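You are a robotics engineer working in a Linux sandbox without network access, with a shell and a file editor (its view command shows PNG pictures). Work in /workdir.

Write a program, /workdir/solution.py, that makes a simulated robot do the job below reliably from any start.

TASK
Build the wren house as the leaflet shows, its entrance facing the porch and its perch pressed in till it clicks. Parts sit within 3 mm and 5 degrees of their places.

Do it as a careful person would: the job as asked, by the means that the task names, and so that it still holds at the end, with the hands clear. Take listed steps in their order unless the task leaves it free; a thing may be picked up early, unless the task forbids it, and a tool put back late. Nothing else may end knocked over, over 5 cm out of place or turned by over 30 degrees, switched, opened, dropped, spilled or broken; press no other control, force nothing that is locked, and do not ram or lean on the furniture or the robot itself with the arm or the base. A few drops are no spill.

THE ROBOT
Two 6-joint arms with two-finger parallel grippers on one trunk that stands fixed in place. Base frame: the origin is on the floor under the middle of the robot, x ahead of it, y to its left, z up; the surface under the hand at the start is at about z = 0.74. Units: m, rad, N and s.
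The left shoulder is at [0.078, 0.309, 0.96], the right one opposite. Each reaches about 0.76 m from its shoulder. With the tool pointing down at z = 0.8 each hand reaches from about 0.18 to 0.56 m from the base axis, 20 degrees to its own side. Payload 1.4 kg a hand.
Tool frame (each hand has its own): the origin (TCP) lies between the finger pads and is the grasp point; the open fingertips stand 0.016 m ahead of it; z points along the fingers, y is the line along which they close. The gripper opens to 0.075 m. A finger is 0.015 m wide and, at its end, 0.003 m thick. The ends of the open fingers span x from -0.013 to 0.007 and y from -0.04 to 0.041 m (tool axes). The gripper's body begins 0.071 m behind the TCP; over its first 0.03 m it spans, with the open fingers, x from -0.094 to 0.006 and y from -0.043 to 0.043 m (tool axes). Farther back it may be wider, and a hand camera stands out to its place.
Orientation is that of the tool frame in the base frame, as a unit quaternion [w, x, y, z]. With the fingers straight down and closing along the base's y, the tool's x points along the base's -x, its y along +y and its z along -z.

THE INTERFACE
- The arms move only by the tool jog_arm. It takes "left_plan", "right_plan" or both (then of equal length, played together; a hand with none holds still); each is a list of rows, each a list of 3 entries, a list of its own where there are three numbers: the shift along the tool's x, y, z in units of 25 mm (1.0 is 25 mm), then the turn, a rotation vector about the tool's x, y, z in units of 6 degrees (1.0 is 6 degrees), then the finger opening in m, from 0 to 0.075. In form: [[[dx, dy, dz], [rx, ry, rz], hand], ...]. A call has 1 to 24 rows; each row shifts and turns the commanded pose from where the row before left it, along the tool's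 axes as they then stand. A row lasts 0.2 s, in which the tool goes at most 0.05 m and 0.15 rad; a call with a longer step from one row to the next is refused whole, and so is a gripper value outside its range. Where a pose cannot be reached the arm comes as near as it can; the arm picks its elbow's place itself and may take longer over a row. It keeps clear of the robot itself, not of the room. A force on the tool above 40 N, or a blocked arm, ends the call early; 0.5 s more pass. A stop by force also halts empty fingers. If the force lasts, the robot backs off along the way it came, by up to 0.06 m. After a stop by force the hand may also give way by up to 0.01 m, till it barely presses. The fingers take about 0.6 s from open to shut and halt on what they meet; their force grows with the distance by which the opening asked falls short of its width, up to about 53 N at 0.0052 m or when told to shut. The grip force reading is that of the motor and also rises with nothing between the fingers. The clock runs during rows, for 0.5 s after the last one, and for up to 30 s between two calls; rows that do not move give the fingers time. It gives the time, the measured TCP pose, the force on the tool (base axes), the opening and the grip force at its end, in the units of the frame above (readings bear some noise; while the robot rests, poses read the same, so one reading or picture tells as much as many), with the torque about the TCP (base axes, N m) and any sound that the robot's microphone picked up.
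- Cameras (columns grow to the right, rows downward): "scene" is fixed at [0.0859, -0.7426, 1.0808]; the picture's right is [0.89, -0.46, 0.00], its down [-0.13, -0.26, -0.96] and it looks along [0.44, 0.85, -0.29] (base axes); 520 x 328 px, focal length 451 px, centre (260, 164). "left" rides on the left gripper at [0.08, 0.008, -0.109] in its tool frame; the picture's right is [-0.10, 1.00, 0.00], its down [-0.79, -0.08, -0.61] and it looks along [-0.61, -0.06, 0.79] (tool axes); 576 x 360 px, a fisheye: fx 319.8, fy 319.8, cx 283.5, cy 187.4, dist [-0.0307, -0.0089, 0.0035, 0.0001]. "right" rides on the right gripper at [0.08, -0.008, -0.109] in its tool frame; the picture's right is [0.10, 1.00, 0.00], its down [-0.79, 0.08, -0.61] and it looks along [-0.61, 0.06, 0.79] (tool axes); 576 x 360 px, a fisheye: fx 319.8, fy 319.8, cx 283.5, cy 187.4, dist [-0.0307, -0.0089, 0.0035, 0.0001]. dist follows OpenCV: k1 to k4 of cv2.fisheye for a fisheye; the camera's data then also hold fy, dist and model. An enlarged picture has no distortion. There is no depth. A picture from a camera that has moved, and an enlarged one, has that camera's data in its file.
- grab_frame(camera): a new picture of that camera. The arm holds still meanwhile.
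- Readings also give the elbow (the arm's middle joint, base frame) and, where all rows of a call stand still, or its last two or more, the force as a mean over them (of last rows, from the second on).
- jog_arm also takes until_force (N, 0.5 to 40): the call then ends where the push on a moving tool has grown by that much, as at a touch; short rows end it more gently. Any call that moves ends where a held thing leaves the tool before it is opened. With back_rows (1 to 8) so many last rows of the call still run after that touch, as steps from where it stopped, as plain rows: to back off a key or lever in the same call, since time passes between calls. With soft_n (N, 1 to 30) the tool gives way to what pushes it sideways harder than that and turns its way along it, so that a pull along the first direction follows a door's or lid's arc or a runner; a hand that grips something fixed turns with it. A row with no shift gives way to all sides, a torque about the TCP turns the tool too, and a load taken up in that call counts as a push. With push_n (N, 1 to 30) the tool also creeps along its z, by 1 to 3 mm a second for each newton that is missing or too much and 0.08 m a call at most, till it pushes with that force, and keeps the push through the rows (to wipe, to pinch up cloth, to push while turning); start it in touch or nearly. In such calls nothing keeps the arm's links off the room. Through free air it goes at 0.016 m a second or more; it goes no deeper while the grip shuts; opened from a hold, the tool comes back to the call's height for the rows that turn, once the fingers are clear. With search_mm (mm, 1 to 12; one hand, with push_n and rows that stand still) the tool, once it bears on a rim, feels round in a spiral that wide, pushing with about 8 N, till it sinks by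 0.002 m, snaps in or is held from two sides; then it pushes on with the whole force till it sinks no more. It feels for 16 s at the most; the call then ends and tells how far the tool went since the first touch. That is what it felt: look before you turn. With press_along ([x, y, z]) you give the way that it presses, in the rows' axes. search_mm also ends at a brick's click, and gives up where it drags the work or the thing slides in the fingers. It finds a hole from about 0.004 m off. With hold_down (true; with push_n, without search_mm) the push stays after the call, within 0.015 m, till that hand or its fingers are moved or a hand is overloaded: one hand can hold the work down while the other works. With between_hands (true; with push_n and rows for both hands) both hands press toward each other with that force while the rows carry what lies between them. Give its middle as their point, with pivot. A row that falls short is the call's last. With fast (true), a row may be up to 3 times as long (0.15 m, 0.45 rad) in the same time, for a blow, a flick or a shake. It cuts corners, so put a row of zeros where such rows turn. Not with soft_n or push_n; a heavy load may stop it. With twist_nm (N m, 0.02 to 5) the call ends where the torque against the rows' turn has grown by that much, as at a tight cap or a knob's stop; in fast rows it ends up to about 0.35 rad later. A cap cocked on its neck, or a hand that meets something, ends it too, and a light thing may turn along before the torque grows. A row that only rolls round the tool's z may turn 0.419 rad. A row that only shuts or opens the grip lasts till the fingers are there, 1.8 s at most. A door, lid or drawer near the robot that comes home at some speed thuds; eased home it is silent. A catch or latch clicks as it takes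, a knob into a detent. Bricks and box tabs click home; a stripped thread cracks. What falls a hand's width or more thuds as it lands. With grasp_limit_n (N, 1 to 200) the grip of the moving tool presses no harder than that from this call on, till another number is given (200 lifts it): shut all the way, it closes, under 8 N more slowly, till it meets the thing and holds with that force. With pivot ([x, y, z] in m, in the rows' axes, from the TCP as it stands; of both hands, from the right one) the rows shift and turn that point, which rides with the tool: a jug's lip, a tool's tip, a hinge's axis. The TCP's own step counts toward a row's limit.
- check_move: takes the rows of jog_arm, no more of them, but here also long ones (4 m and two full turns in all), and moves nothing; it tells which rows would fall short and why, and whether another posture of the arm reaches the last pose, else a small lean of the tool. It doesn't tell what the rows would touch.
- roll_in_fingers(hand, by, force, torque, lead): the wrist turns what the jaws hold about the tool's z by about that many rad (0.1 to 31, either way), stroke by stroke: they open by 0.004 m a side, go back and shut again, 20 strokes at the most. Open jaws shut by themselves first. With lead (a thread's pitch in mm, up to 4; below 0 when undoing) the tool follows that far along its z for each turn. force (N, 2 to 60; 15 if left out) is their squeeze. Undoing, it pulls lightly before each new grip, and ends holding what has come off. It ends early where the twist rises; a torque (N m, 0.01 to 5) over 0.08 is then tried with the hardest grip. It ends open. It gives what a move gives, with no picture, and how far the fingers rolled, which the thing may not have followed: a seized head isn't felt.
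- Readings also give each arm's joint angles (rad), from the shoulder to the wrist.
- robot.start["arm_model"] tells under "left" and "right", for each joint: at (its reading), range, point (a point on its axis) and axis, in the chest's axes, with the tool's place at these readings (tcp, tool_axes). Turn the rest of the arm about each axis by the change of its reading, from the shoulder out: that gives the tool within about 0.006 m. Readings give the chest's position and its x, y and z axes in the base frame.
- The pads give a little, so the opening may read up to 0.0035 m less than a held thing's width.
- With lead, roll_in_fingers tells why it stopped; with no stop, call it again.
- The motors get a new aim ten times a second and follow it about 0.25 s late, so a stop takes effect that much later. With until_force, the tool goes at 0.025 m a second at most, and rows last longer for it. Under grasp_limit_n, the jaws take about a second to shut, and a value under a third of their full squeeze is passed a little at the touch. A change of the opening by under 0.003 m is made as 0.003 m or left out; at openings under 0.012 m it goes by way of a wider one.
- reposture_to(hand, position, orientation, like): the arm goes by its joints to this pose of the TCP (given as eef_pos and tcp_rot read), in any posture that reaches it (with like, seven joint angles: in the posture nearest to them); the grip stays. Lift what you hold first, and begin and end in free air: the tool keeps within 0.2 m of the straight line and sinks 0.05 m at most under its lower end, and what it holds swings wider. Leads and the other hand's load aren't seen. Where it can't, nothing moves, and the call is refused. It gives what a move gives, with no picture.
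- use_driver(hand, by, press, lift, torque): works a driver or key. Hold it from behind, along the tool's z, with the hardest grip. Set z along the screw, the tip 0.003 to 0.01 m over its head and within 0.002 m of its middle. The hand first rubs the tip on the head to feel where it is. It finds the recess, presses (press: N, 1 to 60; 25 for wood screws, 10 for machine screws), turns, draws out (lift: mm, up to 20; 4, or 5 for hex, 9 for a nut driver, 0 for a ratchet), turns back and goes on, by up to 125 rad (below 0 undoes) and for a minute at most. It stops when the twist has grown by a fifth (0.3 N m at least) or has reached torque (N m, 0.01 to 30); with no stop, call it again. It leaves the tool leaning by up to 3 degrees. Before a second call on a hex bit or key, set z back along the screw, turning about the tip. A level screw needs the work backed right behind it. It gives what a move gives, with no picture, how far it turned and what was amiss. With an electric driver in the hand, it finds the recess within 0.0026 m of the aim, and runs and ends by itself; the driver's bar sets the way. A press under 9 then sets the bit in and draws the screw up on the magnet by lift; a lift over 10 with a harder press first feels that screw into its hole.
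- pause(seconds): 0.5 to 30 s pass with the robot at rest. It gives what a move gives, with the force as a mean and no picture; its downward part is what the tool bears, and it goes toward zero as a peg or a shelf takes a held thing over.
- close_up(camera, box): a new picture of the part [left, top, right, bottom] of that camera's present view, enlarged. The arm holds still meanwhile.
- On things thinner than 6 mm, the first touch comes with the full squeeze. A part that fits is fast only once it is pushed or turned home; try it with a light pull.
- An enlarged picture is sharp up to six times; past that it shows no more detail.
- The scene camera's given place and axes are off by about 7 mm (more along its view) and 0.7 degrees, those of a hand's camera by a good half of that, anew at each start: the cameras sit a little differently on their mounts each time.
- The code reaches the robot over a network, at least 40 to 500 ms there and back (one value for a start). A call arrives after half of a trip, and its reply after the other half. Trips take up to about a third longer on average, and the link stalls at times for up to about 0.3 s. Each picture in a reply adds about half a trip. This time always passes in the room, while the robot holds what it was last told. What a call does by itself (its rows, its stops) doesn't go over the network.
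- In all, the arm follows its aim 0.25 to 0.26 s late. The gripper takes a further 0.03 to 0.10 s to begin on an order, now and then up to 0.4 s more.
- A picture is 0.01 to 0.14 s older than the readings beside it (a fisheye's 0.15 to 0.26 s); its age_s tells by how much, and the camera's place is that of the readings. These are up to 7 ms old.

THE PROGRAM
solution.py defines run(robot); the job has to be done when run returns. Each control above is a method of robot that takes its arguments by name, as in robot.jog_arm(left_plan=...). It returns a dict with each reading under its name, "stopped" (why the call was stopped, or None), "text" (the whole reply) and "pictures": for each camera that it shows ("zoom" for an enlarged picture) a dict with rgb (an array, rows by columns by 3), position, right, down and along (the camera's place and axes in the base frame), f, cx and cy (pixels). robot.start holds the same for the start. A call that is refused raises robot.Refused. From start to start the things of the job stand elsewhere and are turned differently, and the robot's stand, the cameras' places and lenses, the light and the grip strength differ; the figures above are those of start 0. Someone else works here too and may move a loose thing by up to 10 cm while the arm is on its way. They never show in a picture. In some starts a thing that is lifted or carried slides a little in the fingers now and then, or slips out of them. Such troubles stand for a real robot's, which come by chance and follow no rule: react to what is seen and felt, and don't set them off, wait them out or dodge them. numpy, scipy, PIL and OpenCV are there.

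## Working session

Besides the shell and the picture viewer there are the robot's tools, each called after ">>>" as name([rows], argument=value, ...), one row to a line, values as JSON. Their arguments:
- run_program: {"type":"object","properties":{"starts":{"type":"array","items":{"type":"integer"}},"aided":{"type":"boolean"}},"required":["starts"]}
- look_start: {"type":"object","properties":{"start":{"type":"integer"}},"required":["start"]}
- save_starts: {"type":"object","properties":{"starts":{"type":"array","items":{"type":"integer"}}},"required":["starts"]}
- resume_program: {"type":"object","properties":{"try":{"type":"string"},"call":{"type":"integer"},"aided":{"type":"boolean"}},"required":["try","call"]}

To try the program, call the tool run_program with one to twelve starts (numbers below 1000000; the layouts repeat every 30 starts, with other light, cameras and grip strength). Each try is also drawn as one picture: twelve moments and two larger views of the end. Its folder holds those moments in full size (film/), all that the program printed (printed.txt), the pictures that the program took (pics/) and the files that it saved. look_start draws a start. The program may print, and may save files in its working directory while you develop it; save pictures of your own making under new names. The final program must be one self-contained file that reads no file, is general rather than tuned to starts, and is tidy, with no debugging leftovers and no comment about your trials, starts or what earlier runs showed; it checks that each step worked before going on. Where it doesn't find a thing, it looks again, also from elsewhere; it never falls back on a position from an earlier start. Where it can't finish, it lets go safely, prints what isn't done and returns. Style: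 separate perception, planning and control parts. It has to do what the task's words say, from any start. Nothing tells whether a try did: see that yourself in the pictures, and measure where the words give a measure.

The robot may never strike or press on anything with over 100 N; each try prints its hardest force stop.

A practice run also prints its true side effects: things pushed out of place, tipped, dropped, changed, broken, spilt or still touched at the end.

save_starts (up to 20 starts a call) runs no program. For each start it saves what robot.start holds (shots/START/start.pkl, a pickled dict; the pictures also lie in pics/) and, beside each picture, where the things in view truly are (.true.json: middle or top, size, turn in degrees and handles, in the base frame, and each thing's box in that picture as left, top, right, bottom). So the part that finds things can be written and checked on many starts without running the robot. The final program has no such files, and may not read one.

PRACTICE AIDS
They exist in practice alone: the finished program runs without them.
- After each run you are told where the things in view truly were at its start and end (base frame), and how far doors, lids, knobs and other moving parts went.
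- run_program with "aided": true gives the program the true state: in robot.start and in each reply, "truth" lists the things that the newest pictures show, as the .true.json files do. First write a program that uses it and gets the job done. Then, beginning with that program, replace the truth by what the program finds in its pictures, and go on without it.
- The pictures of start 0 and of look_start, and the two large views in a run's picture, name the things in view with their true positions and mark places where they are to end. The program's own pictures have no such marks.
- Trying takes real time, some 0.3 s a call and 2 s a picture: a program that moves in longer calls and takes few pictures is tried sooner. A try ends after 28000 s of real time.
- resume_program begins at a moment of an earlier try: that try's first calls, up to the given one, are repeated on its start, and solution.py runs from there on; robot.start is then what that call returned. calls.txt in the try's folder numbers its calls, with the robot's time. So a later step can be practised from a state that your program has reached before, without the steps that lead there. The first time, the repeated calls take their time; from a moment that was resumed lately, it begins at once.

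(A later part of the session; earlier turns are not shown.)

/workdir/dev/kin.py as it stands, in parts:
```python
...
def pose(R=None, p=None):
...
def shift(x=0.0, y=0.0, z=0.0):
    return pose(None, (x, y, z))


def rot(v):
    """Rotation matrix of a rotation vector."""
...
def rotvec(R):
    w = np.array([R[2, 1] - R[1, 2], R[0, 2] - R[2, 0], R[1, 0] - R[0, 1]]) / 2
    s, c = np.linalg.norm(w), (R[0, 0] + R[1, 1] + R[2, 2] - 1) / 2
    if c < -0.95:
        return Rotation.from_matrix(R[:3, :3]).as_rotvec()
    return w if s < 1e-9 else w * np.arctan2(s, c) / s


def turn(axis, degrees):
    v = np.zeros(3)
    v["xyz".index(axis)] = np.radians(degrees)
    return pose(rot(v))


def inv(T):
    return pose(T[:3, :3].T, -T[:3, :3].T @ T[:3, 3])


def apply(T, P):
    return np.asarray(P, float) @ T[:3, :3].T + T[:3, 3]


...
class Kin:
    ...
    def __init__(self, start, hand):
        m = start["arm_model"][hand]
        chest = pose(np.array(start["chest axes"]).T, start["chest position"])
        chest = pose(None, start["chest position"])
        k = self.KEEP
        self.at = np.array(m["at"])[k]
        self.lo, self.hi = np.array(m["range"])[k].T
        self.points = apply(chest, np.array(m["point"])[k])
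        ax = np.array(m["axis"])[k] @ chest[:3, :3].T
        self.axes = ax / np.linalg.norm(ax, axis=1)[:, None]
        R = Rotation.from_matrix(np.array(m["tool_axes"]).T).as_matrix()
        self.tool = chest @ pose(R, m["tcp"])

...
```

```bash
cd /workdir/runs/007_start0; head -40 printed.txt | cut -c1-170; ls pics/*.png | xargs -n1 basename | tr '\n' ' '; cat > /workdir/dev/snaps.py <<'EOF'
import sys,pickle
from PIL import Image, ImageDraw
def mont(ims,out,cols,scale=1.0,labels=None):
    ims=[Image.fromarray(i) for i in ims]
    ims=[i.resize((int(i.width*scale),int(i.height*scale)),Image.LANCZOS) for i in ims]
    w=max(i.width for i in ims); h=max(i.height for i in ims)
    rows=(len(ims)+cols-1)//cols
    W=Image.new('RGB',(w*cols,h*rows)); d=ImageDraw.Draw(W)
    for k,i in enumerate(ims):
        W.paste(i,((k%cols)*w,(k//cols)*h))
        if labels: d.text(((k%cols)*w+3,(k//cols)*h+3),str(labels[k]),fill=(255,255,0))
    W.save(out)
def load(run,n): 
    import glob
    return pickle.load(open(glob.glob(f'/workdir/runs/{int(run):03d}_*/snap{int(n):03d}.pkl')[0],'rb'))
if __name__=='__main__':
    ns=sys.argv[5:]
    mont([load(sys.argv[4],n)['pic']['rgb'] for n in ns],sys.argv[1],int(sys.argv[2]),float(sys.argv[3]),ns)
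EOF
cd /workdir/dev; python3 snaps.py /tmp/m.png 3 1.0 7 5 6 7 8 15 16 17 22 24 27 29;  python3 snaps.py /tmp/m2.png 3 0.8 7 2 4 14 21 23 28
```

```text
go right err mm [-2.7 -0.5 -0.1] deg [-0.1 -0.3 -0.1] q [-0.405 -0.072  1.815  1.401  1.574 -0.403] F [-1.1, 0.5, -0.2] 
grip 0.04 0.1
go left err mm [ 0.7 -1.4  0.8] deg [0.3 0.  0.5] q [-0.005  0.606  1.15   1.381  1.573 -1.499] F [-3.1, 0.5, -0.2] 
go left err mm [0.3 2.3 0.4] deg [-0.2 -0.  -0. ] q [-0.007  0.637  1.44   1.066  1.571 -1.508] F [0.2, -0.6, 0.4] 
grip 0.0097 53.4
{'name': 'entrance gable', 'centre': [0.479, 0.347, 0.828], 'size': [0.11, 0.153, 0.01], 'yaw': -84.0, 'tilt': 89, 'foot_top_z': [0.751, 0.904]}
go left err mm [-0.6  2.9 -3. ] deg [-1.1 -0.1 -0.2] q [-0.009  0.625  1.354  1.18   1.571 -1.513] F [-0.2, -0.5, -1.0] 
go left err mm [ 0.8 -2.4  3.8] deg [ 0.1  0.5 -0. ] q [ 0.325  0.724  1.121  1.292  1.564 -1.176] F [-1.9, 1.0, -0.1] 
go left err mm [-1.5  0.2 -2.2] deg [ 0.3 -0.5 -0. ] q [0.473 0.642 1.283 1.225 1.573 0.141] F [3.0, -1.4, -1.1] 
{'name': 'entrance gable', 'centre': [0.401, 0.129, 0.865], 'size': [0.11, 0.153, 0.01], 'yaw': -17.0, 'tilt': 93, 'foot_top_z': [0.787, 0.943]}
go left err mm [-0.3  0.4 -0.4] deg [ 0.2 -0.1  0.7] q [ 0.597  0.496  1.504  1.14   1.573 -1.293] F [0.8, -0.2, -1.5] 
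go left err mm [ 2.1 -2.7  3.1] deg [ 0.7  0.4 -0.9] q [ 0.33   0.716  1.138  1.276  1.569 -1.187] F [-0.7, 0.5, -1.2] 
go left err mm [ 0.6  4.3 -1.7] deg [-0.9 -0.3  0.6] q [-0.003  0.627  1.386  1.143  1.574 -1.492] F [2.8, 0.0, -0.3] 
go left err mm [-0.2  0.1  0.1] deg [-0.1 -0.2  0.1] q [-0.007  0.627  1.379  1.138  1.574 -1.506] F [-1.1, 0.5, -1.2] 
STOP stopped in row 1 (left hand): the force on the tool changed by as much as was asked; the commanded pose now lies on the row's line, as far along as the tool got
go left err mm [-0.5  0.2 15.7] deg [ 0.3 -0.2  0.1] q [-0.007  0.627  1.403  1.107  1.574 -1.506] F [-1.9, 0.3, 0.5] 
{'name': 'entrance gable', 'centre': [0.476, 0.346, 0.841], 'size': [0.11, 0.153, 0.01], 'yaw': -84.0, 'tilt': 88, 'foot_top_z': [0.765, 0.918]}
grip 0.0397 0.0
go left err mm [ 0.2 -0.4 -2.5] deg [-0.2 -0.1 -0.2] q [-0.007  0.609  1.155  1.379  1.571 -1.511] F [-0.8, -0.1, -0.4] 
{'name': 'entrance gable', 'centre': [0.479, 0.348, 0.828], 'size': [0.11, 0.153, 0.01], 'yaw': -85.0, 'tilt': 89, 'foot_top_z': [0.751, 0.904]}
go left err mm [-0.5  0.9  1.2] deg [-0.6 -0.1 -0.3] q [ 0.007  0.295  1.6    1.255  1.571 -1.499] F [2.3, 0.4, 0.8] 
go left err mm [-0.7 -1.8  1.9] deg [ 0.3  0.2 -0. ] q [ 0.005  0.419  1.904  0.812  1.569 -1.496] F [0.6, 0.1, 0.5] 
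grip 0.0091 53.3
{'name': 'wren house wall', 'centre': [0.404, 0.341, 0.804], 'size': [0.088, 0.105, 0.01], 'yaw': -84.0, 'tilt': 89, 'foot_top_z': [0.751, 0.856]}
{'name': 'wren house wall', 'centre': [0.333, 0.336, 0.803], 'size': [0.088, 0.105, 0.01], 'yaw': -85.0, 'tilt': 90, 'foot_top_z': [0.751, 0.856]}
go left err mm [-0.   1.4 -3.5] deg [-0.1  0.2  0.2] q [ 0.007  0.374  1.861  0.908  1.567 -1.491] F [0.5, 0.2, -0.7] 
go left err mm [1.3 0.6 1.7] deg [ 0.2  0.2 -0.2] q [ 0.396  0.454  1.681  1.004  1.569 -1.108] F [-2.8, 0.5, -0.8] 
go left err mm [ 2.2 -2.6 -1. ] deg [ 0.1 -0.  -0. ] q [0.464 0.668 1.353 1.121 1.573 0.133] F [2.4, -0.7, 0.0] 
{'name': 'wren house wall', 'centre': [0.407, 0.13, 0.839], 'size': [0.088, 0.105, 0.01], 'yaw': -17.0, 'tilt': 93, 'foot_top_z': [0.786, 0.893]}
{'name': 'wren house wall', 'centre': [0.333, 0.336, 0.803], 'size': [0.088, 0.105, 0.01], 'yaw': -85.0, 'tilt': 90, 'foot_top_z': [0.751, 0.856]}
go left err mm [ 0.9  2.1 -0.7] deg [-0.5 -0.2  0.7] q [ 0.602  0.531  1.574  1.045  1.573 -1.29 ] F [0.2, -0.9, -0.5] 
go left err mm [ 0.5 -0.4 -0. ] deg [ 0.1  0.2 -0.7] q [ 0.393  0.457  1.682  0.998  1.569 -1.121] F [1.9, -1.5, 0.1] 
go left err mm [-0.2  0.8  1.5] deg [-0.1 -0.2  0.6] q [ 0.009  0.387  1.866  0.89   1.574 -1.478] F [0.3, -0.2, 0.7] 
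go left err mm [ 0.3  0.5 -0.2] deg [ 0.  -0.2  0.1] q [ 0.01   0.386  1.874  0.881  1.573 -1.489] F [-0.4, -0.1, -0.2] 
STOP stopped in row 1 (left hand): the force on the tool changed by as much as was asked; the commanded pose now lies on the row's line, as far along as the tool got
go left err mm [-0.9 -0.8 17.6] deg [ 0.2 -0.1  0.1] q [ 0.007  0.393  1.883  0.86   1.573 -1.492] F [-1.3, 0.0, -0.6] 
{'name': 'wren house wall', 'centre': [0.402, 0.34, 0.817], 'size': [0.088, 0.105, 0.01], 'yaw': -84.0, 'tilt': 88, 'foot_top_z': [0.765, 0.87]}
{'name': 'wren house wall', 'centre': [0.333, 0.336, 0.803], 'size': [0.088, 0.105, 0.01], 'yaw': -85.0, 'tilt': 90, 'foot_top_z': [0.751, 0.856]}
grip 0.0401 0.1
go left err mm [ 0.8 -0.2 -2.1] deg [-0.4  0.1 -0.3] q [ 0.01   0.3    1.607  1.243  1.571 -1.496] F [-0.4, 0.5, -1.4] 
000_left.png 000_right.png 000_scene.png 005_zoom.png 007_zoom.png 009_zoom.png 010_scene.png 015_scene.png 016_zoom.png 017_zoom.png 018_zoom.png 019_zoom.png 021_zoom.png 022_zoom.png 027_zoom.png 030_scene.png 033_scene.png 035_zoom.png 037_zoom.png 039_zoom.png 041_scene.png 046_scene.png 047_zoom.png 048_zoom.png 049_zoom.png 051_zoom.png 052_zoom.png 057_zoom.png 059_scene.png 062_scene.png 067_zoom.png 069_zoom.png 072_scene.png 075_zoom.png 076_zoom.png 077_scene.png 079_zoom.png 080_scene.png 088_zoom.png 091_zoom.png 094_scene.png 097_zoom.png 098_zoom.png 099_scene.png 101_zoom.png 102_scene.png 
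```

View /tmp/m.png

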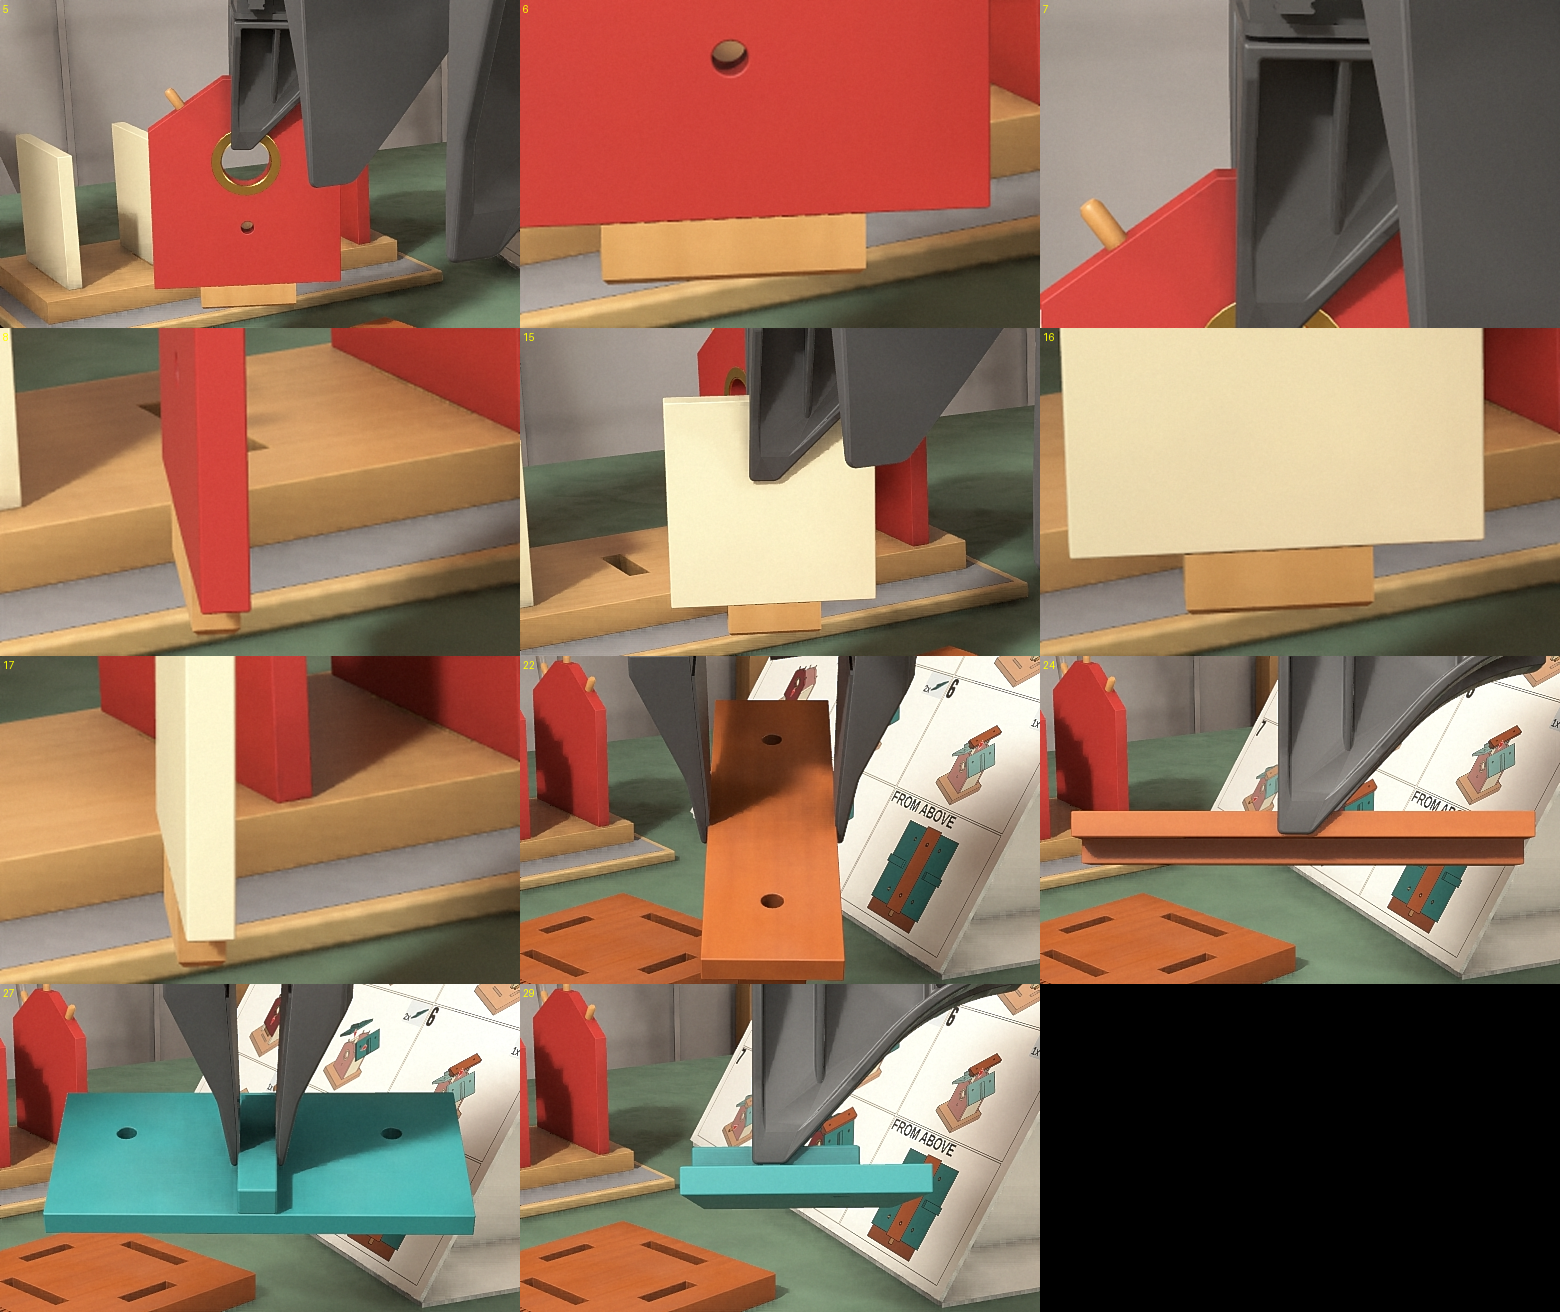

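View /tmp/m2.png

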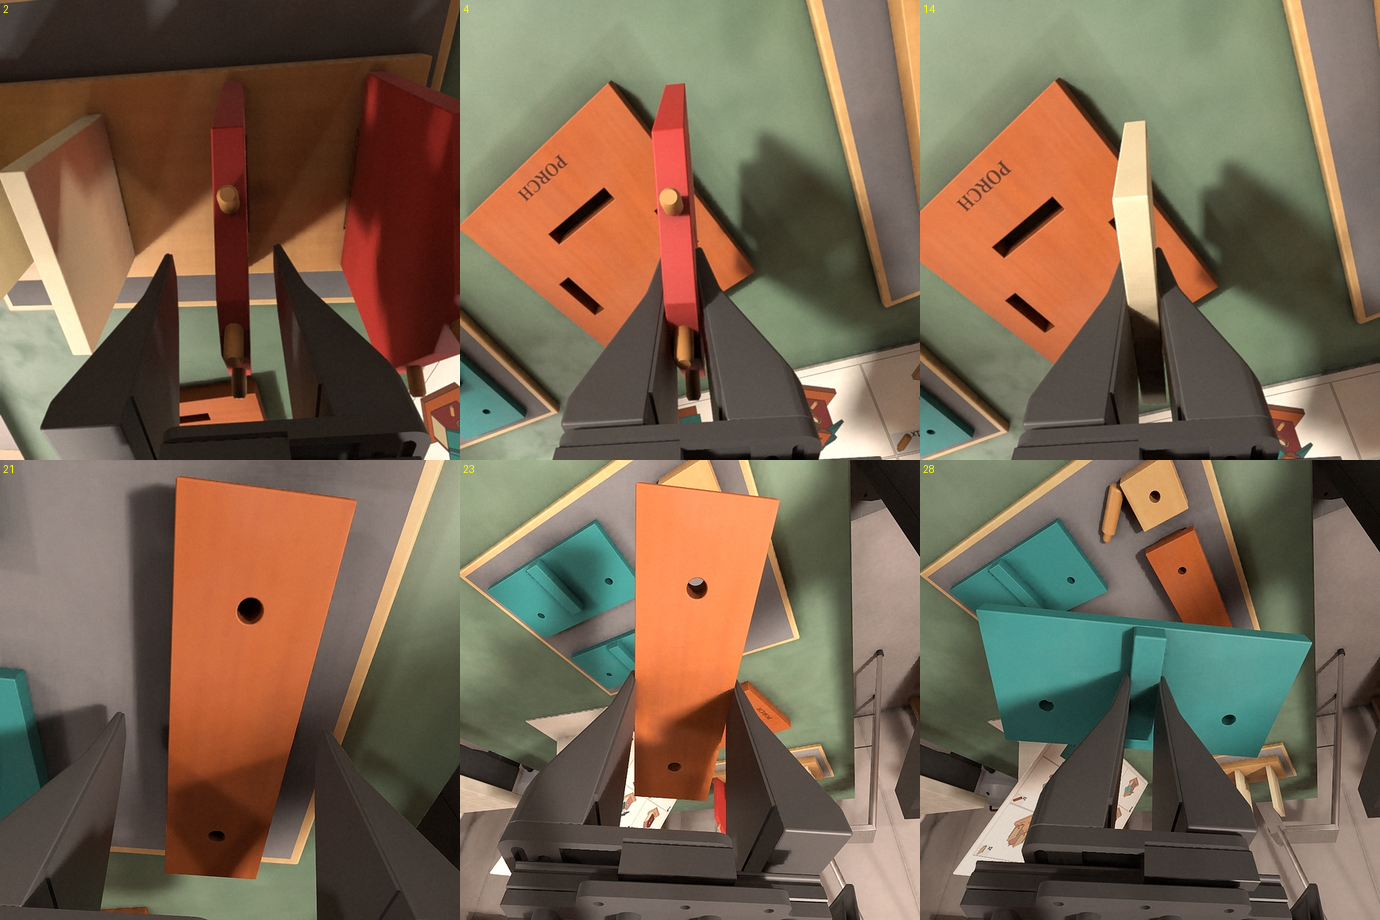

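```bash
cd /workdir/dev; cat > shapes.py <<'EOF'
import numpy as np
from scipy.spatial import ConvexHull
from kin import *

MM = 0.001
SHARP, SMOOTH, RIM = 0, 1, 2


def unit(v):
    v = np.asarray(v, float)
    return v / np.linalg.norm(v, axis=-1, keepdims=True)


class Shape:
    """A part as convex solids (to hide and to collide) and points along its edges (to be seen). Built in mm."""

    def __init__(self):
        self.solids, self.corners, self._rows = [], [], []

    def solid(self, points):
        points = np.asarray(points, float) * MM
        planes = np.unique(np.round(ConvexHull(points).equations, 6), axis=0)
        self.solids.append(planes)
        self.corners.append(points)

    def edge(self, a, b, n1, n2, colour, kind=SHARP, spacing=3.0, count=None):
        a, b = np.asarray(a, float), np.asarray(b, float)
        length = np.linalg.norm(b - a)
        count = count or max(1, int(round(length / spacing)))
        along = (b - a) / length
        for s in (np.arange(count) + 0.5) / count:
            self._rows.append(np.r_[(a + s * (b - a)) * MM, along, n1, n2, kind, COLOURS.index(colour)])

    def prism(self, outline, lo, hi, axes, colour, skip=(), spacing=3.0):
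        """outline runs anticlockwise in axes[0:2] and is drawn out along axes[2]. Edges of faces in skip are left out."""
        order = ["xyz".index(c) for c in axes]

        def at(u, v, w):
            p = np.zeros(3)
            p[order] = u, v, w
            return p

        n = len(outline)
        self.solid([at(u, v, w) for u, v in outline for w in (lo, hi)])
        sides = [(outline[i], outline[(i + 1) % n]) for i in range(n)]
        normals = [unit(at(b[1] - a[1], a[0] - b[0], 0)) for a, b in sides]
        for i, (a, b) in enumerate(sides):
            if i in skip:
                continue
            for name, w, sign in (("lo", lo, -1), ("hi", hi, 1)):
                if name not in skip:
                    self.edge(at(*a, w), at(*b, w), normals[i], at(0, 0, sign), colour, spacing=spacing)
            if (i + 1) % n not in skip:
                self.edge(at(*b, lo), at(*b, hi), normals[i], normals[(i + 1) % n], colour, spacing=1.2)

    def rod(self, start, axis, profile, colour, spacing=1.5, sides=16):
        """A convex body of revolution; profile lists (distance along the axis, radius)."""
        axis = unit(axis)
        u = unit(np.cross(axis, [0.3, 0.9, 0.1] if abs(axis[1]) < 0.7 else [1, 0, 0]))
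        v = np.cross(axis, u)

        def radial(k):
            return np.cos(2 * np.pi * k / sides) * u + np.sin(2 * np.pi * k / sides) * v

        def at(i, k):
            return np.asarray(start, float) + profile[i][0] * axis + profile[i][1] * radial(k)

        def face(i, k):
            if i < 0 or i >= len(profile) - 1:
                return -axis if i < 0 else axis
            (s0, r0), (s1, r1) = profile[i], profile[i + 1]
            return unit((s1 - s0) * radial(k + 0.5) + (r0 - r1) * axis)

        self.solid([at(i, k) for i in range(len(profile)) for k in range(0, sides, 2)])
        for k in range(sides):
            for i in range(len(profile)):
                self.edge(at(i, k), at(i, k + 1), face(i - 1, k), face(i, k), colour, SMOOTH, spacing)
                if i + 1 < len(profile):
                    self.edge(at(i, k), at(i + 1, k), face(i, k - 1), face(i, k), colour, SMOOTH, spacing)

    def opening(self, loop, normal, colour, spacing=2.0):
        """The rim of a slot or hole in the face with this normal."""
        loop = np.asarray(loop, float)
        for a, b in zip(loop, np.roll(loop, -1, axis=0)):
            wall = unit(np.cross(normal, b - a))
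            wall *= np.sign(wall @ (loop.mean(0) - a))
            self.edge(a, b, normal, wall, colour, RIM, spacing)

    def hole(self, centre, normal, radius, colour, sides=16):
        u = unit(np.cross(normal, [1, 0, 0]))
        v = np.cross(normal, u)
        a = 2 * np.pi * np.arange(sides)[:, None] / sides
        self.opening(centre + radius / np.cos(np.pi / sides) * (np.cos(a) * u + np.sin(a) * v), normal, colour, 3.0)

    def done(self):
        rows = np.array(self._rows).reshape(-1, 14)
        self.points, self.along, self.n1, self.n2 = (rows[:, i:i + 3] for i in (0, 3, 6, 9))
        self.kind, self.colour = rows[:, 12].astype(int), rows[:, 13].astype(int)
        every = np.vstack(self.corners)
        self.middle = (every.min(0) + every.max(0)) / 2
        self.radius = np.linalg.norm(every - self.middle, axis=1).max()
        return self


COLOURS = ["orange", "red", "cream", "teal", "wood", "dark"]


def rect(x0, x1, y0, y1):
    return [(x0, y0), (x1, y0), (x1, y1), (x0, y1)]
EOF
cat > colstat.py <<'EOF'
import pickle,json,numpy as np,cv2
np.set_printoptions(precision=2,suppress=True,linewidth=200)
import matplotlib
EOF
python3 - <<'EOF'
import pickle,json,numpy as np,cv2
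np.set_printoptions(precision=2,suppress=True,linewidth=200)
# chroma scatter: log(R/G), log(B/G) histogram for raw and table-balanced pictures
H=[np.zeros((400,400)),np.zeros((400,400))]
for i in range(30):
    s=pickle.load(open(f'/workdir/shots/{i}/start.pkl','rb'))
    for c in ('left','right'):
        im=cv2.GaussianBlur(s['pictures'][c]['rgb'].astype(np.float32),(0,0),1)[:230,60:520]
        L=np.log(im+6); a=L[...,0]-L[...,1]; b=L[...,2]-L[...,1]
        ok=im.max(2)>40
        g=ok&(a<-0.06)&(a>-0.5)&(b<0.05)&(a+b<-0.2)
        m=np.array([np.median(a[g]),np.median(b[g])])
        if i%3==0 or i==17: print(i,c,m,g.mean().round(2),np.median(im[g],axis=0))
        for k,o in enumerate((np.zeros(2),m-[-0.2,-0.22])):
            H[k]+=np.histogram2d((b-o[1])[ok],(a-o[0])[ok],bins=400,range=[[-1.2,0.8],[-1.5,1.5]])[0]
im=np.hstack([np.log(h+1)/np.log(h.max()) for h in H]); im=cv2.applyColorMap((im*255).astype(np.uint8),cv2.COLORMAP_INFERNO)
im=cv2.resize(im,None,fx=1.5,fy=1.5)
for k in range(2):
    for a in np.arange(-1.5,1.5,0.25): cv2.line(im,(int(k*600+(a+1.5)*200),0),(int(k*600+(a+1.5)*200),600),(90,90,90),1); cv2.putText(im,'%.2f'%a,(int(k*600+(a+1.5)*200),12),0,0.35,(255,255,255))
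for b in np.arange(-1.2,0.8,0.2): cv2.line(im,(0,int((b+1.2)*300)),(1200,int((b+1.2)*300)),(90,90,90),1); cv2.putText(im,'%.1f'%b,(0,int((b+1.2)*300)),0,0.35,(255,255,255))
cv2.imwrite('/tmp/m.png',im)
EOF
rm colstat.py
```

```text
0 left [-0.09 -0.23] 0.28 [ 91.47 101.14  78.81]
0 right [-0.09 -0.23] 0.39 [104.49 115.79  90.39]
3 left [-0.15 -0.17] 0.53 [ 98.32 116.15  96.51]
3 right [-0.2  -0.16] 0.51 [ 83.54 103.81  87.76]
6 left [-0.13 -0.18] 0.41 [ 99.43 114.22  94.79]
6 right [-0.16 -0.17] 0.27 [111.73 132.13 110.23]
9 left [-0.18 -0.13] 0.43 [60.1  72.82 63.48]
9 right [-0.24 -0.06] 0.5 [110.55 144.54 135.47]
12 left [-0.13 -0.19] 0.42 [86.11 98.91 81.08]
12 right [-0.19 -0.16] 0.38 [ 93.15 115.88  98.65]
15 left [-0.14 -0.2 ] 0.39 [ 93.63 110.22  89.56]
15 right [-0.15 -0.19] 0.42 [119.46 140.85 116.11]
17 left [-0.16 -0.12] 0.36 [113.8  136.56 120.63]
17 right [-0.29 -0.03] 0.43 [120.55 162.32 158.37]
18 left [-0.19 -0.16] 0.53 [78.98 97.04 82.14]
18 right [-0.19 -0.15] 0.36 [143.42 175.65 150.9 ]
21 left [-0.17 -0.17] 0.44 [78.69 94.8  79.55]
21 right [-0.18 -0.16] 0.49 [ 96.19 116.78  97.99]
24 left [-0.14 -0.19] 0.42 [77.95 90.69 73.84]
24 right [-0.14 -0.2 ] 0.46 [ 95.55 112.2   90.37]
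27 left [-0.21 -0.13] 0.55 [64.45 80.89 70.34]
27 right [-0.22 -0.12] 0.39 [ 80.41 101.95  89.66]
```

View /tmp/m.png

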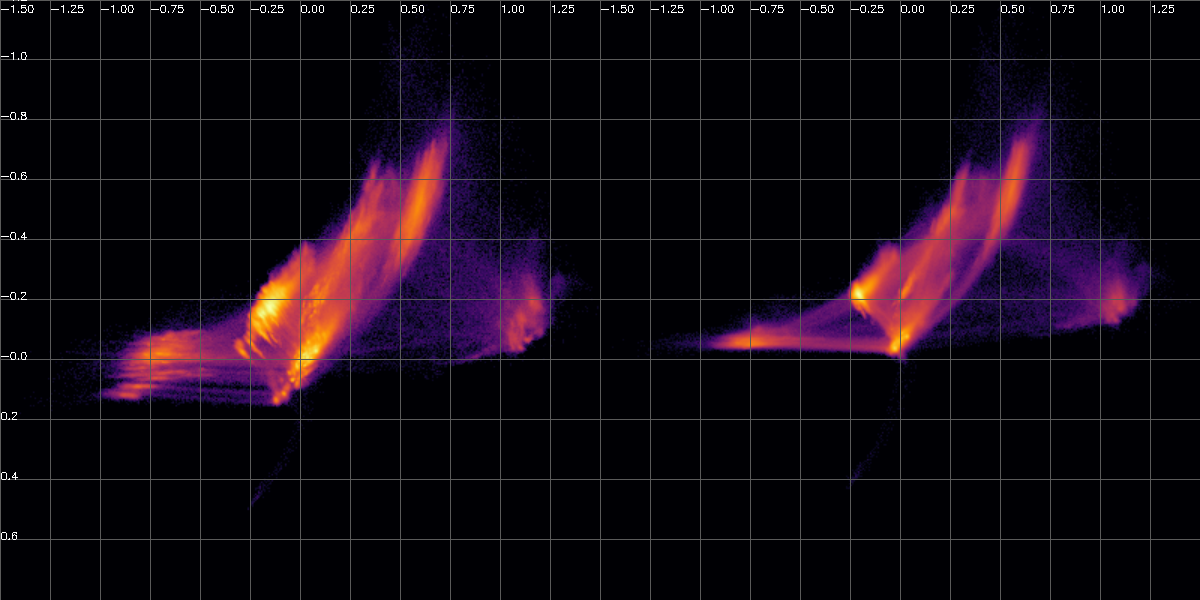

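```bash
cd /workdir/dev; cat > vis.py <<'EOF'
import cv2
import numpy as np
from scipy.ndimage import gaussian_filter1d
from kin import *
from shapes import *

# Colours as lines in the plane (log R/G, log B/G) once the bench top has been balanced to BENCH_HUE.
BENCH_HUE = np.array([-0.17, -0.19])
HUES = {"orange": ((0.45, -0.36), (0.74, -0.80), 0.085), "red": ((0.80, -0.07), (1.40, -0.30), 0.13),
        "cream": ((0.03, -0.17), (0.14, -0.33), 0.06), "teal": ((-0.50, -0.02), (-1.30, -0.05), 0.10),
        "wood": ((0.20, -0.34), (0.42, -0.72), 0.06), "dark": ((0.0, 0.0), (0.10, -0.04), 0.06)}


def hue_of(rgb):
    logs = np.log(rgb + 6.0)
    return logs[..., [0, 2]] - logs[..., 1:2]


def bench_cast(rgb):
    """How far the colour of the green bench top lies off its usual one."""
    hue = hue_of(cv2.blur(rgb.astype(np.float32), (3, 3)))[rgb.max(2) > 45]
    a, b = hue.T
    green = (a < -0.03) & (a > -0.45) & (a + b < -0.24) & (a + b > -0.48)
    return np.median(hue[green], axis=0) - BENCH_HUE if green.mean() > 0.05 else np.zeros(2)


def likeness(hue, colour):
    a, b, width = HUES[colour]
    a, d = np.float32(a), np.subtract(b, a, dtype=np.float32)
    u, v = hue[..., 0] - a[0], hue[..., 1] - a[1]
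    s = np.clip((u * d[0] + v * d[1]) / (d @ d), 0, 1)
    return np.exp(-((u - s * d[0]) ** 2 + (v - s * d[1]) ** 2) / np.float32(2 * width ** 2))


class View:
    """One picture with its lens."""

    def __init__(self, picture, cast):
        self.rgb = picture["rgb"].astype(np.float32)
        self.height, self.width = self.rgb.shape[:2]
        self.f = np.array([picture["f"], picture.get("fy", picture["f"])], float)
        self.dist = picture["dist"] if picture.get("model") == "fisheye" else None
        self.centre = np.array([picture["cx"], picture["cy"]], float) - 0.5
        axes = np.array([picture["right"], picture["down"], picture["along"]]).T
        self.given = pose(Rotation.from_matrix(axes).as_matrix(), picture["position"])
        self.cast = np.float32(cast)
        self._maps = {}

    def _bend(self, angle):
        k, a2 = self.dist, angle * angle
        return angle * (1 + a2 * (k[0] + a2 * (k[1] + a2 * (k[2] + a2 * k[3]))))

    def project(self, P):
        if self.dist is None:
            return P[..., :2] / np.maximum(P[..., 2:], 1e-3) * self.f + self.centre
        r = np.hypot(P[..., 0], P[..., 1]) + 1e-12
        return P[..., :2] * (self._bend(np.minimum(np.arctan2(r, P[..., 2]), 1.5)) / r)[..., None] * self.f + self.centre

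    def rays(self, pixels):
        m = (np.asarray(pixels, float) - self.centre) / self.f
        if self.dist is None:
            return unit(np.concatenate([m, np.ones(m.shape[:-1] + (1,))], -1))
        r = np.linalg.norm(m, axis=-1, keepdims=True) + 1e-12
        angle = r.copy()
        for _ in range(6):
            angle += r - self._bend(angle)
        return np.concatenate([m / r * np.sin(angle), np.cos(angle)], -1)

    def inside(self, pixels, margin=3):
        return ((pixels > margin) & (pixels < np.array([self.width, self.height]) - 1 - margin)).all(-1)

    def map(self, colour):
        if "hue" not in self._maps:
            self._maps["hue"] = hue_of(cv2.GaussianBlur(self.rgb, (0, 0), 0.8)) - self.cast
        if colour not in self._maps:
            self._maps[colour] = likeness(self._maps["hue"], colour)
        return self._maps[colour]

    def sample(self, image, pixels):
        return cv2.remap(image, pixels.astype(np.float32), None, cv2.INTER_LINEAR, borderMode=cv2.BORDER_REPLICATE)


def hidden(P, bodies, slack=0.0008):
    """Which of the points P (camera frame) lie behind one of the bodies, a list of (shape, pose)."""
    reach = np.linalg.norm(P, axis=1)
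    rays = P / reach[:, None]
    out = np.zeros(len(P), bool)
    for shape, T in bodies:
        middle = apply(T, shape.middle)
        near = np.flatnonzero(~out & (middle @ middle - (rays @ middle) ** 2 < shape.radius ** 2))
        if not len(near):
            continue
        eye, local = -T[:3, 3] @ T[:3, :3], rays[near] @ T[:3, :3]
        for planes in shape.solids:
            rate = local @ planes[:, :3].T
            rate[np.abs(rate) < 1e-9] = 1e-9
            t = -(planes[:, :3] @ eye + planes[:, 3]) / rate
            enter = np.where(rate < 0, t, 0.0).max(1)
            leave = np.minimum(np.where(rate > 0, t, np.inf).min(1), reach[near])
            out[near[leave - enter > slack]] = True
    return out


class Outline:
    """The edge points of a rigid group of bodies that a view should show when the group stands at T."""

    def __init__(self, view, group, T, others=()):
        placed = [(shape, T @ S) for shape, S in group]
        rows = []
        for index, ((shape, S), (_, W)) in enumerate(zip(group, placed)):
            sight = unit(-W[:3, 3] @ W[:3, :3] - shape.points)
            f1, f2 = (shape.n1 * sight).sum(1), (shape.n2 * sight).sum(1)
            front, back = np.maximum(f1, f2), np.minimum(f1, f2)
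            keep = np.where(shape.kind == RIM, f1 > 0.25, front > 0) & ~((shape.kind == SMOOTH) & (back > 0))
            keep &= ~((shape.kind == SHARP) & (back > 0) & (back < 0.1))
            crease = (shape.kind == SHARP) & (back > 0)
            rows.append(np.c_[apply(S, shape.points), shape.along @ S[:3, :3].T, (shape.n1 + shape.n2) @ S[:3, :3].T,
                              shape.n2 @ S[:3, :3].T, shape.kind, crease, shape.colour, np.full(len(keep), index)][keep])
        rows = np.vstack(rows)
        P = apply(T, rows[:, :3])
        pixels = view.project(P)
        keep = view.inside(pixels) & (P[:, 2] > 0.02)
        keep[keep] = ~hidden(P[keep], placed + list(others))
        rows, P, pixels = rows[keep], P[keep], pixels[keep]
        step = view.project(P + 1e-4 * rows[:, 3:6] @ T[:3, :3].T) - pixels
        length = np.linalg.norm(step, axis=1) + 1e-12
        normal = step[:, ::-1] * [1, -1] / length[:, None]
        outward = np.where(rows[:, 12:13] == RIM, rows[:, 9:12], rows[:, 6:9]) @ T[:3, :3].T
        normal *= np.where(((view.project(P + 1e-4 * outward) - pixels) * normal).sum(1) < 0, -1, 1)[:, None]
        keep = length > 0.2e-4 * view.f[0] / np.linalg.norm(P, axis=1)
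        self.view, self.points, self.pixels, self.normal = view, rows[keep, :3], pixels[keep], normal[keep]
        self.rim, self.crease = rows[keep, 12] == RIM, rows[keep, 13] > 0
        self.colour, self.body = rows[keep, 14].astype(int), rows[keep, 15].astype(int)

    def __len__(self):
        return len(self.points)

    def likeness(self, pixels):
        out = np.zeros(pixels.shape[:2], np.float32)
        for c in np.unique(self.colour):
            mine = self.colour == c
            out[mine] = self.view.sample(self.view.map(COLOURS[c]), pixels[mine])
        return out

    def search(self, reach):
        """Finds, across each point, the three likeliest edges: their offsets in pixels and their merits."""
        pad = 7
        s = np.arange(-2 * reach - pad, 2 * reach + pad + 1) * 0.5
        line = self.pixels[:, None] + s[None, :, None] * self.normal[:, None]
        side = self.normal[:, None, ::-1] * [1, -1]
        rgb = sum(self.view.sample(self.view.rgb, line + k * side) for k in (-1.0, 0.0, 1.0)) / 3
        slope = np.linalg.norm(gaussian_filter1d(rgb, 1.4, axis=1, order=1), axis=2) * 2
        strength = slope / (gaussian_filter1d(rgb.max(2), 6, axis=1) + 25)
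        like = self.likeness(line)
        inner = np.maximum(np.roll(like, 4, 1), np.roll(like, 7, 1))
        outer = np.minimum(np.roll(like, -4, 1), np.roll(like, -7, 1))
        fits = np.where(self.crease[:, None], 0.6 * np.minimum(inner, outer),
                        inner * np.where(self.rim[:, None], 1.0, 1 - 0.75 * outer))
        merit = fits * strength / (strength + 0.04) * (strength > 0.012)
        before, after = np.roll(slope, 1, 1), np.roll(slope, -1, 1)
        merit[(slope < before) | (slope <= after) | ~self.view.inside(line, 1)] = 0
        merit[:, :pad] = merit[:, -pad:] = 0
        offsets = s + 0.25 * (before - after) / np.minimum(before - 2 * slope + after, -1e-6)
        best = np.argsort(-merit, axis=1)[:, :3]
        self.merit = np.take_along_axis(merit, best, 1)
        self.offsets = np.where(self.merit > 0.02, np.take_along_axis(offsets, best, 1), 1e3)

    def match(self, T, scale):
        """Residuals in pixels against the best-fitting edges, their weights, and their slopes by a twist of T."""
        P = apply(T, self.points)
        pixels = self.view.project(P)
        slopes = np.stack([((self.view.project(P + 1e-5 * axis) - pixels) * self.normal).sum(1) / 1e-5
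                           for axis in T[:3, :3].T], 1)
        misses = self.offsets - ((pixels - self.pixels) * self.normal).sum(1)[:, None]
        weights = self.merit / (1 + (misses / scale) ** 2) ** 2
        pick = np.argmax(weights, 1)[:, None]
        return (np.take_along_axis(misses, pick, 1)[:, 0], np.take_along_axis(weights, pick, 1)[:, 0],
                np.c_[slopes, np.cross(self.points, slopes)])


def twist(x):
    return pose(rot(x[3:]), x[:3])


def twist_of(T):
    return np.r_[T[:3, 3], rotvec(T[:3, :3])]


def spread(mm, degrees):
    """The information matrix of a pose known to so many mm and degrees (one figure, or one for each axis)."""
    return np.diag(np.r_[np.broadcast_to(mm, 3) * MM, np.radians(np.broadcast_to(degrees, 3))] ** -2.0)


class Fit:
    """The pose in the camera's frame at which the edges of a group of bodies lie best on those in the views."""

    NOISE = 1.5

    def __init__(self, views, group, guess, others=(), prior=None, information=None, reaches=(14, 7, 4, 3)):
        prior = guess if prior is None else prior
        information = spread(30, 10) if information is None else information
        T, self.information, self.outlines = guess, information, []
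        self.count, self.share, self.rms = 0, 0.0, np.inf
        for reach in reaches:
            self.outlines = [o for o in (Outline(view, group, T, others) for view in views) if len(o)]
            if not self.outlines:
                break
            for outline in self.outlines:
                outline.search(reach)
            for scale in np.geomspace(0.7, 0.3, 5) * reach:
                miss, weight, J = (np.concatenate(x) for x in zip(*(o.match(T, scale) for o in self.outlines)))
                JW = J.T * weight / max(self.NOISE, 0.5 * scale) ** 2
                self.information = JW @ J + information
                T = T @ twist(np.linalg.solve(self.information, JW @ miss - information @ twist_of(inv(prior) @ T)))
        self.pose = T
        if self.outlines:
            miss, weight, _ = (np.concatenate(x) for x in zip(*(o.match(T, 1.0) for o in self.outlines)))
            plain = np.concatenate([~o.crease for o in self.outlines])
            good = (np.abs(miss) < 1.2) & (weight > 0.03)
            self.count, self.share = int(good.sum()), float(good[plain].mean()) if plain.any() else 0.0
            self.rms = float(np.sqrt(np.mean(miss[good] ** 2))) if good.any() else np.inf


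def slide_to_fit(view, group, T, others=(), degrees=7.0):
    """Turns the camera by up to so many degrees till the group's outline has its colour inside and not outside."""
    outline = Outline(view, group, T, others)
    if len(outline) < 10:
        return T
    keep = np.flatnonzero(~outline.crease & ~outline.rim)
    keep = keep[::max(1, len(keep) // 250)]
    rays = unit(apply(T, outline.points[keep]))
    middle = unit(rays.mean(0))
    u = unit(np.cross(middle, [0, 1, 0]))
    grid = np.radians(np.arange(-degrees, degrees + 0.01, max(0.25, degrees / 14)))
    turns = np.array([a * u + b * np.cross(middle, u) for a in grid for b in grid])
    outline.colour = outline.colour[keep]
    pixels = view.project(rays[:, None] + np.cross(turns[None], rays[:, None]))
    depth = (grid[1] - grid[0]) * view.f[0] * outline.normal[keep, None]
    score = sum(outline.likeness(pixels - k * depth) - outline.likeness(pixels + k * depth) for k in (0.8, 1.6))
    score = (score * view.inside(pixels)).mean(0) - 0.1 * (turns ** 2).sum(1) / grid[-1] ** 2
    return pose(rot(turns[np.argmax(score)])) @ T
EOF
cat > draw.py <<'EOF'
import cv2,numpy as np
def draw(view,fits,scale=1.0):
    im=cv2.resize(np.clip(view.rgb,0,255).astype(np.uint8),None,fx=scale,fy=scale,interpolation=cv2.INTER_CUBIC)
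    for f in fits:
        for o in f.outlines:
            if o.view is not view: continue
            miss,w,_=o.match(f.pose,1.0)
            from kin import apply
            px=view.project(apply(f.pose,o.points))
            for p,m,ww in zip(px,miss,w):
                c=(0,255,0) if abs(m)<1.2 and ww>0.03 else (255,0,255)
                cv2.circle(im,tuple(np.round(((p+0.5)*scale-0.5)*16).astype(int)),14,c,-1,cv2.LINE_AA,4)
    return im
EOF
cat > parts0.py <<'EOF'
from shapes import *
def floor(p):
    s=Shape(); y0=p['fy0']
    s.prism(rect(-75,75,y0,y0+170),-18,0,'xyz','orange')
    for sg in (-1,1):
        s.opening([(x,sg*p['gy']+y,0) for x,y in rect(-p['gl']/2,p['gl']/2,-p['sw']/2,p['sw']/2)],np.array([0,0,1.]),'orange')
        s.opening([(sg*p['wx']+x,y,0) for x,y in rect(-p['sw']/2,p['sw']/2,-p['wl']/2,p['wl']/2)],np.array([0,0,1.]),'orange')
    return s.done()
def gable(p,ring=False):
    s=Shape()
    a=np.radians(p['slope']); top=p['gh']+(55-p['flat'])*np.tan(a)
    s.prism([(-55,0),(55,0),(55,p['gh']),(p['flat'],top),(-p['flat'],top),(-55,p['gh'])],-5,5,'xzy','red')
    r=p['pr']
    s.rod((0,0,top),(0,0,1),[(0,r),(139-top-1,r),(139-top,r-1)],'wood')
    for sg in (-1,1):
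        s.rod((sg*p['px'],0,p['gh']+(55-p['px'])*np.tan(a)),(sg*np.sin(a),0,np.cos(a)),[(0,r),(p['pl']-1,r),(p['pl'],r-1)],'wood')
    if ring:
        s.hole(np.array([p['hx'],-5,p['hz']]),np.array([0,-1.,0]),p['hr'],'red')
    return s.done()
def wall(p):
    s=Shape(); s.prism(rect(-44,44,0,91),-5,5,'xzy','cream'); return s.done()
def panel(p):
    s=Shape(); t=p['pt']
    s.prism(rect(-39,39,-76,76),0,t,'xyz','teal')
    s.prism(rect(p['b0'],p['b1'],-p['bw']/2,p['bw']/2),t,20,'xyz','teal',skip=('lo',),spacing=2)
    for sg in (-1,1): s.hole(np.array([p['phx'],sg*p['phy'],t]),np.array([0,0,1.]),p['phr'],'teal')
    return s.done()
def beam(p):
    s=Shape(); t=p['bt']
    s.prism(rect(-23,23,-80,80),18-t,18,'xyz','orange')
    s.prism(rect(-p['kw']/2,p['kw']/2,-p['kl']/2,p['kl']/2),0,18-t,'xyz','orange',skip=('hi',))
    for sg in (-1,1): s.hole(np.array([0,sg*p['bhy'],18]),np.array([0,0,1.]),p['bhr'],'orange')
    return s.done()
P0=dict(fy0=-100,gy=50,gl=58,sw=12,wx=50,wl=42,slope=38,gh=92,flat=12,pr=3,px=36,pl=12,hx=0,hz=38,hr=4,
  pt=9,b0=-38,b1=18,bw=14,phx=16,phy=50,phr=4,bt=8,kw=20,kl=160,bhy=50,bhr=4)
EOF
cat > t1.py <<'EOF'
from vis import *; from parts0 import *; from draw import draw; import snaps
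np.set_printoptions(precision=2,suppress=True,linewidth=200)
def W(c,yaw): return shift(*c)@turn('z',yaw)
p=P0
things={'floor':(floor(p),W((0.439,0.062,0.758),-75)@shift(0,0.015,0)),
 'gable':(gable(p),W((0.549,0.353,0.765),-86)),'egable':(gable(p,True),W((0.479,0.347,0.765),-86)),
 'panel':(panel(p),W((0.501,-0.158,0.749),93)),'beam':(beam(p),W((0.347,-0.189,0.749),3))}
ims=[]
import time
for n,names in ((14,['floor']),(10,['panel']),(12,['beam']),(22,['gable','egable','floor'])):
    r=snaps.load(6,n); v=View(r['pic'],bench_cast(r['pic']['rgb'])); fits=[]
    for nm in names:
        s,T=things[nm]; g=[(s,np.eye(4))]; t=time.time()
        T0=slide_to_fit(v,g,inv(v.given)@T); f=Fit([v],g,T0); fits.append(f)
        print(n,nm,f.count,round(f.share,2),round(f.rms,2),twist_of(inv(T)@v.given@f.pose)*[1e3,1e3,1e3,57.3,57.3,57.3],round(time.time()-t,2))
    ims.append(draw(v,fits,1.3))
snaps.mont(ims,'/tmp/m.png',2)
EOF
python3 t1.py
```

```text
14 floor 466 0.87 0.47 [-7.09  2.82  7.01  0.29  0.73  0.2 ] 0.08
10 panel 243 0.84 0.43 [ 2.8  -3.17  2.56 -0.68 -0.69 -0.26] 0.06
12 beam 182 1.0 0.24 [-0.31  7.46  2.41  1.11 -0.09 -0.07] 0.04
22 gable 238 0.78 0.56 [18.82 13.43 -4.96  2.94 -2.32 -2.51] 0.06
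22 egable 225 0.8 0.44 [17.75 12.78 -7.19  3.19 -3.58 -2.48] 0.05
22 floor 503 0.91 0.42 [11.75 -3.12 -1.32  1.85 -1.86 -2.19] 0.06
```

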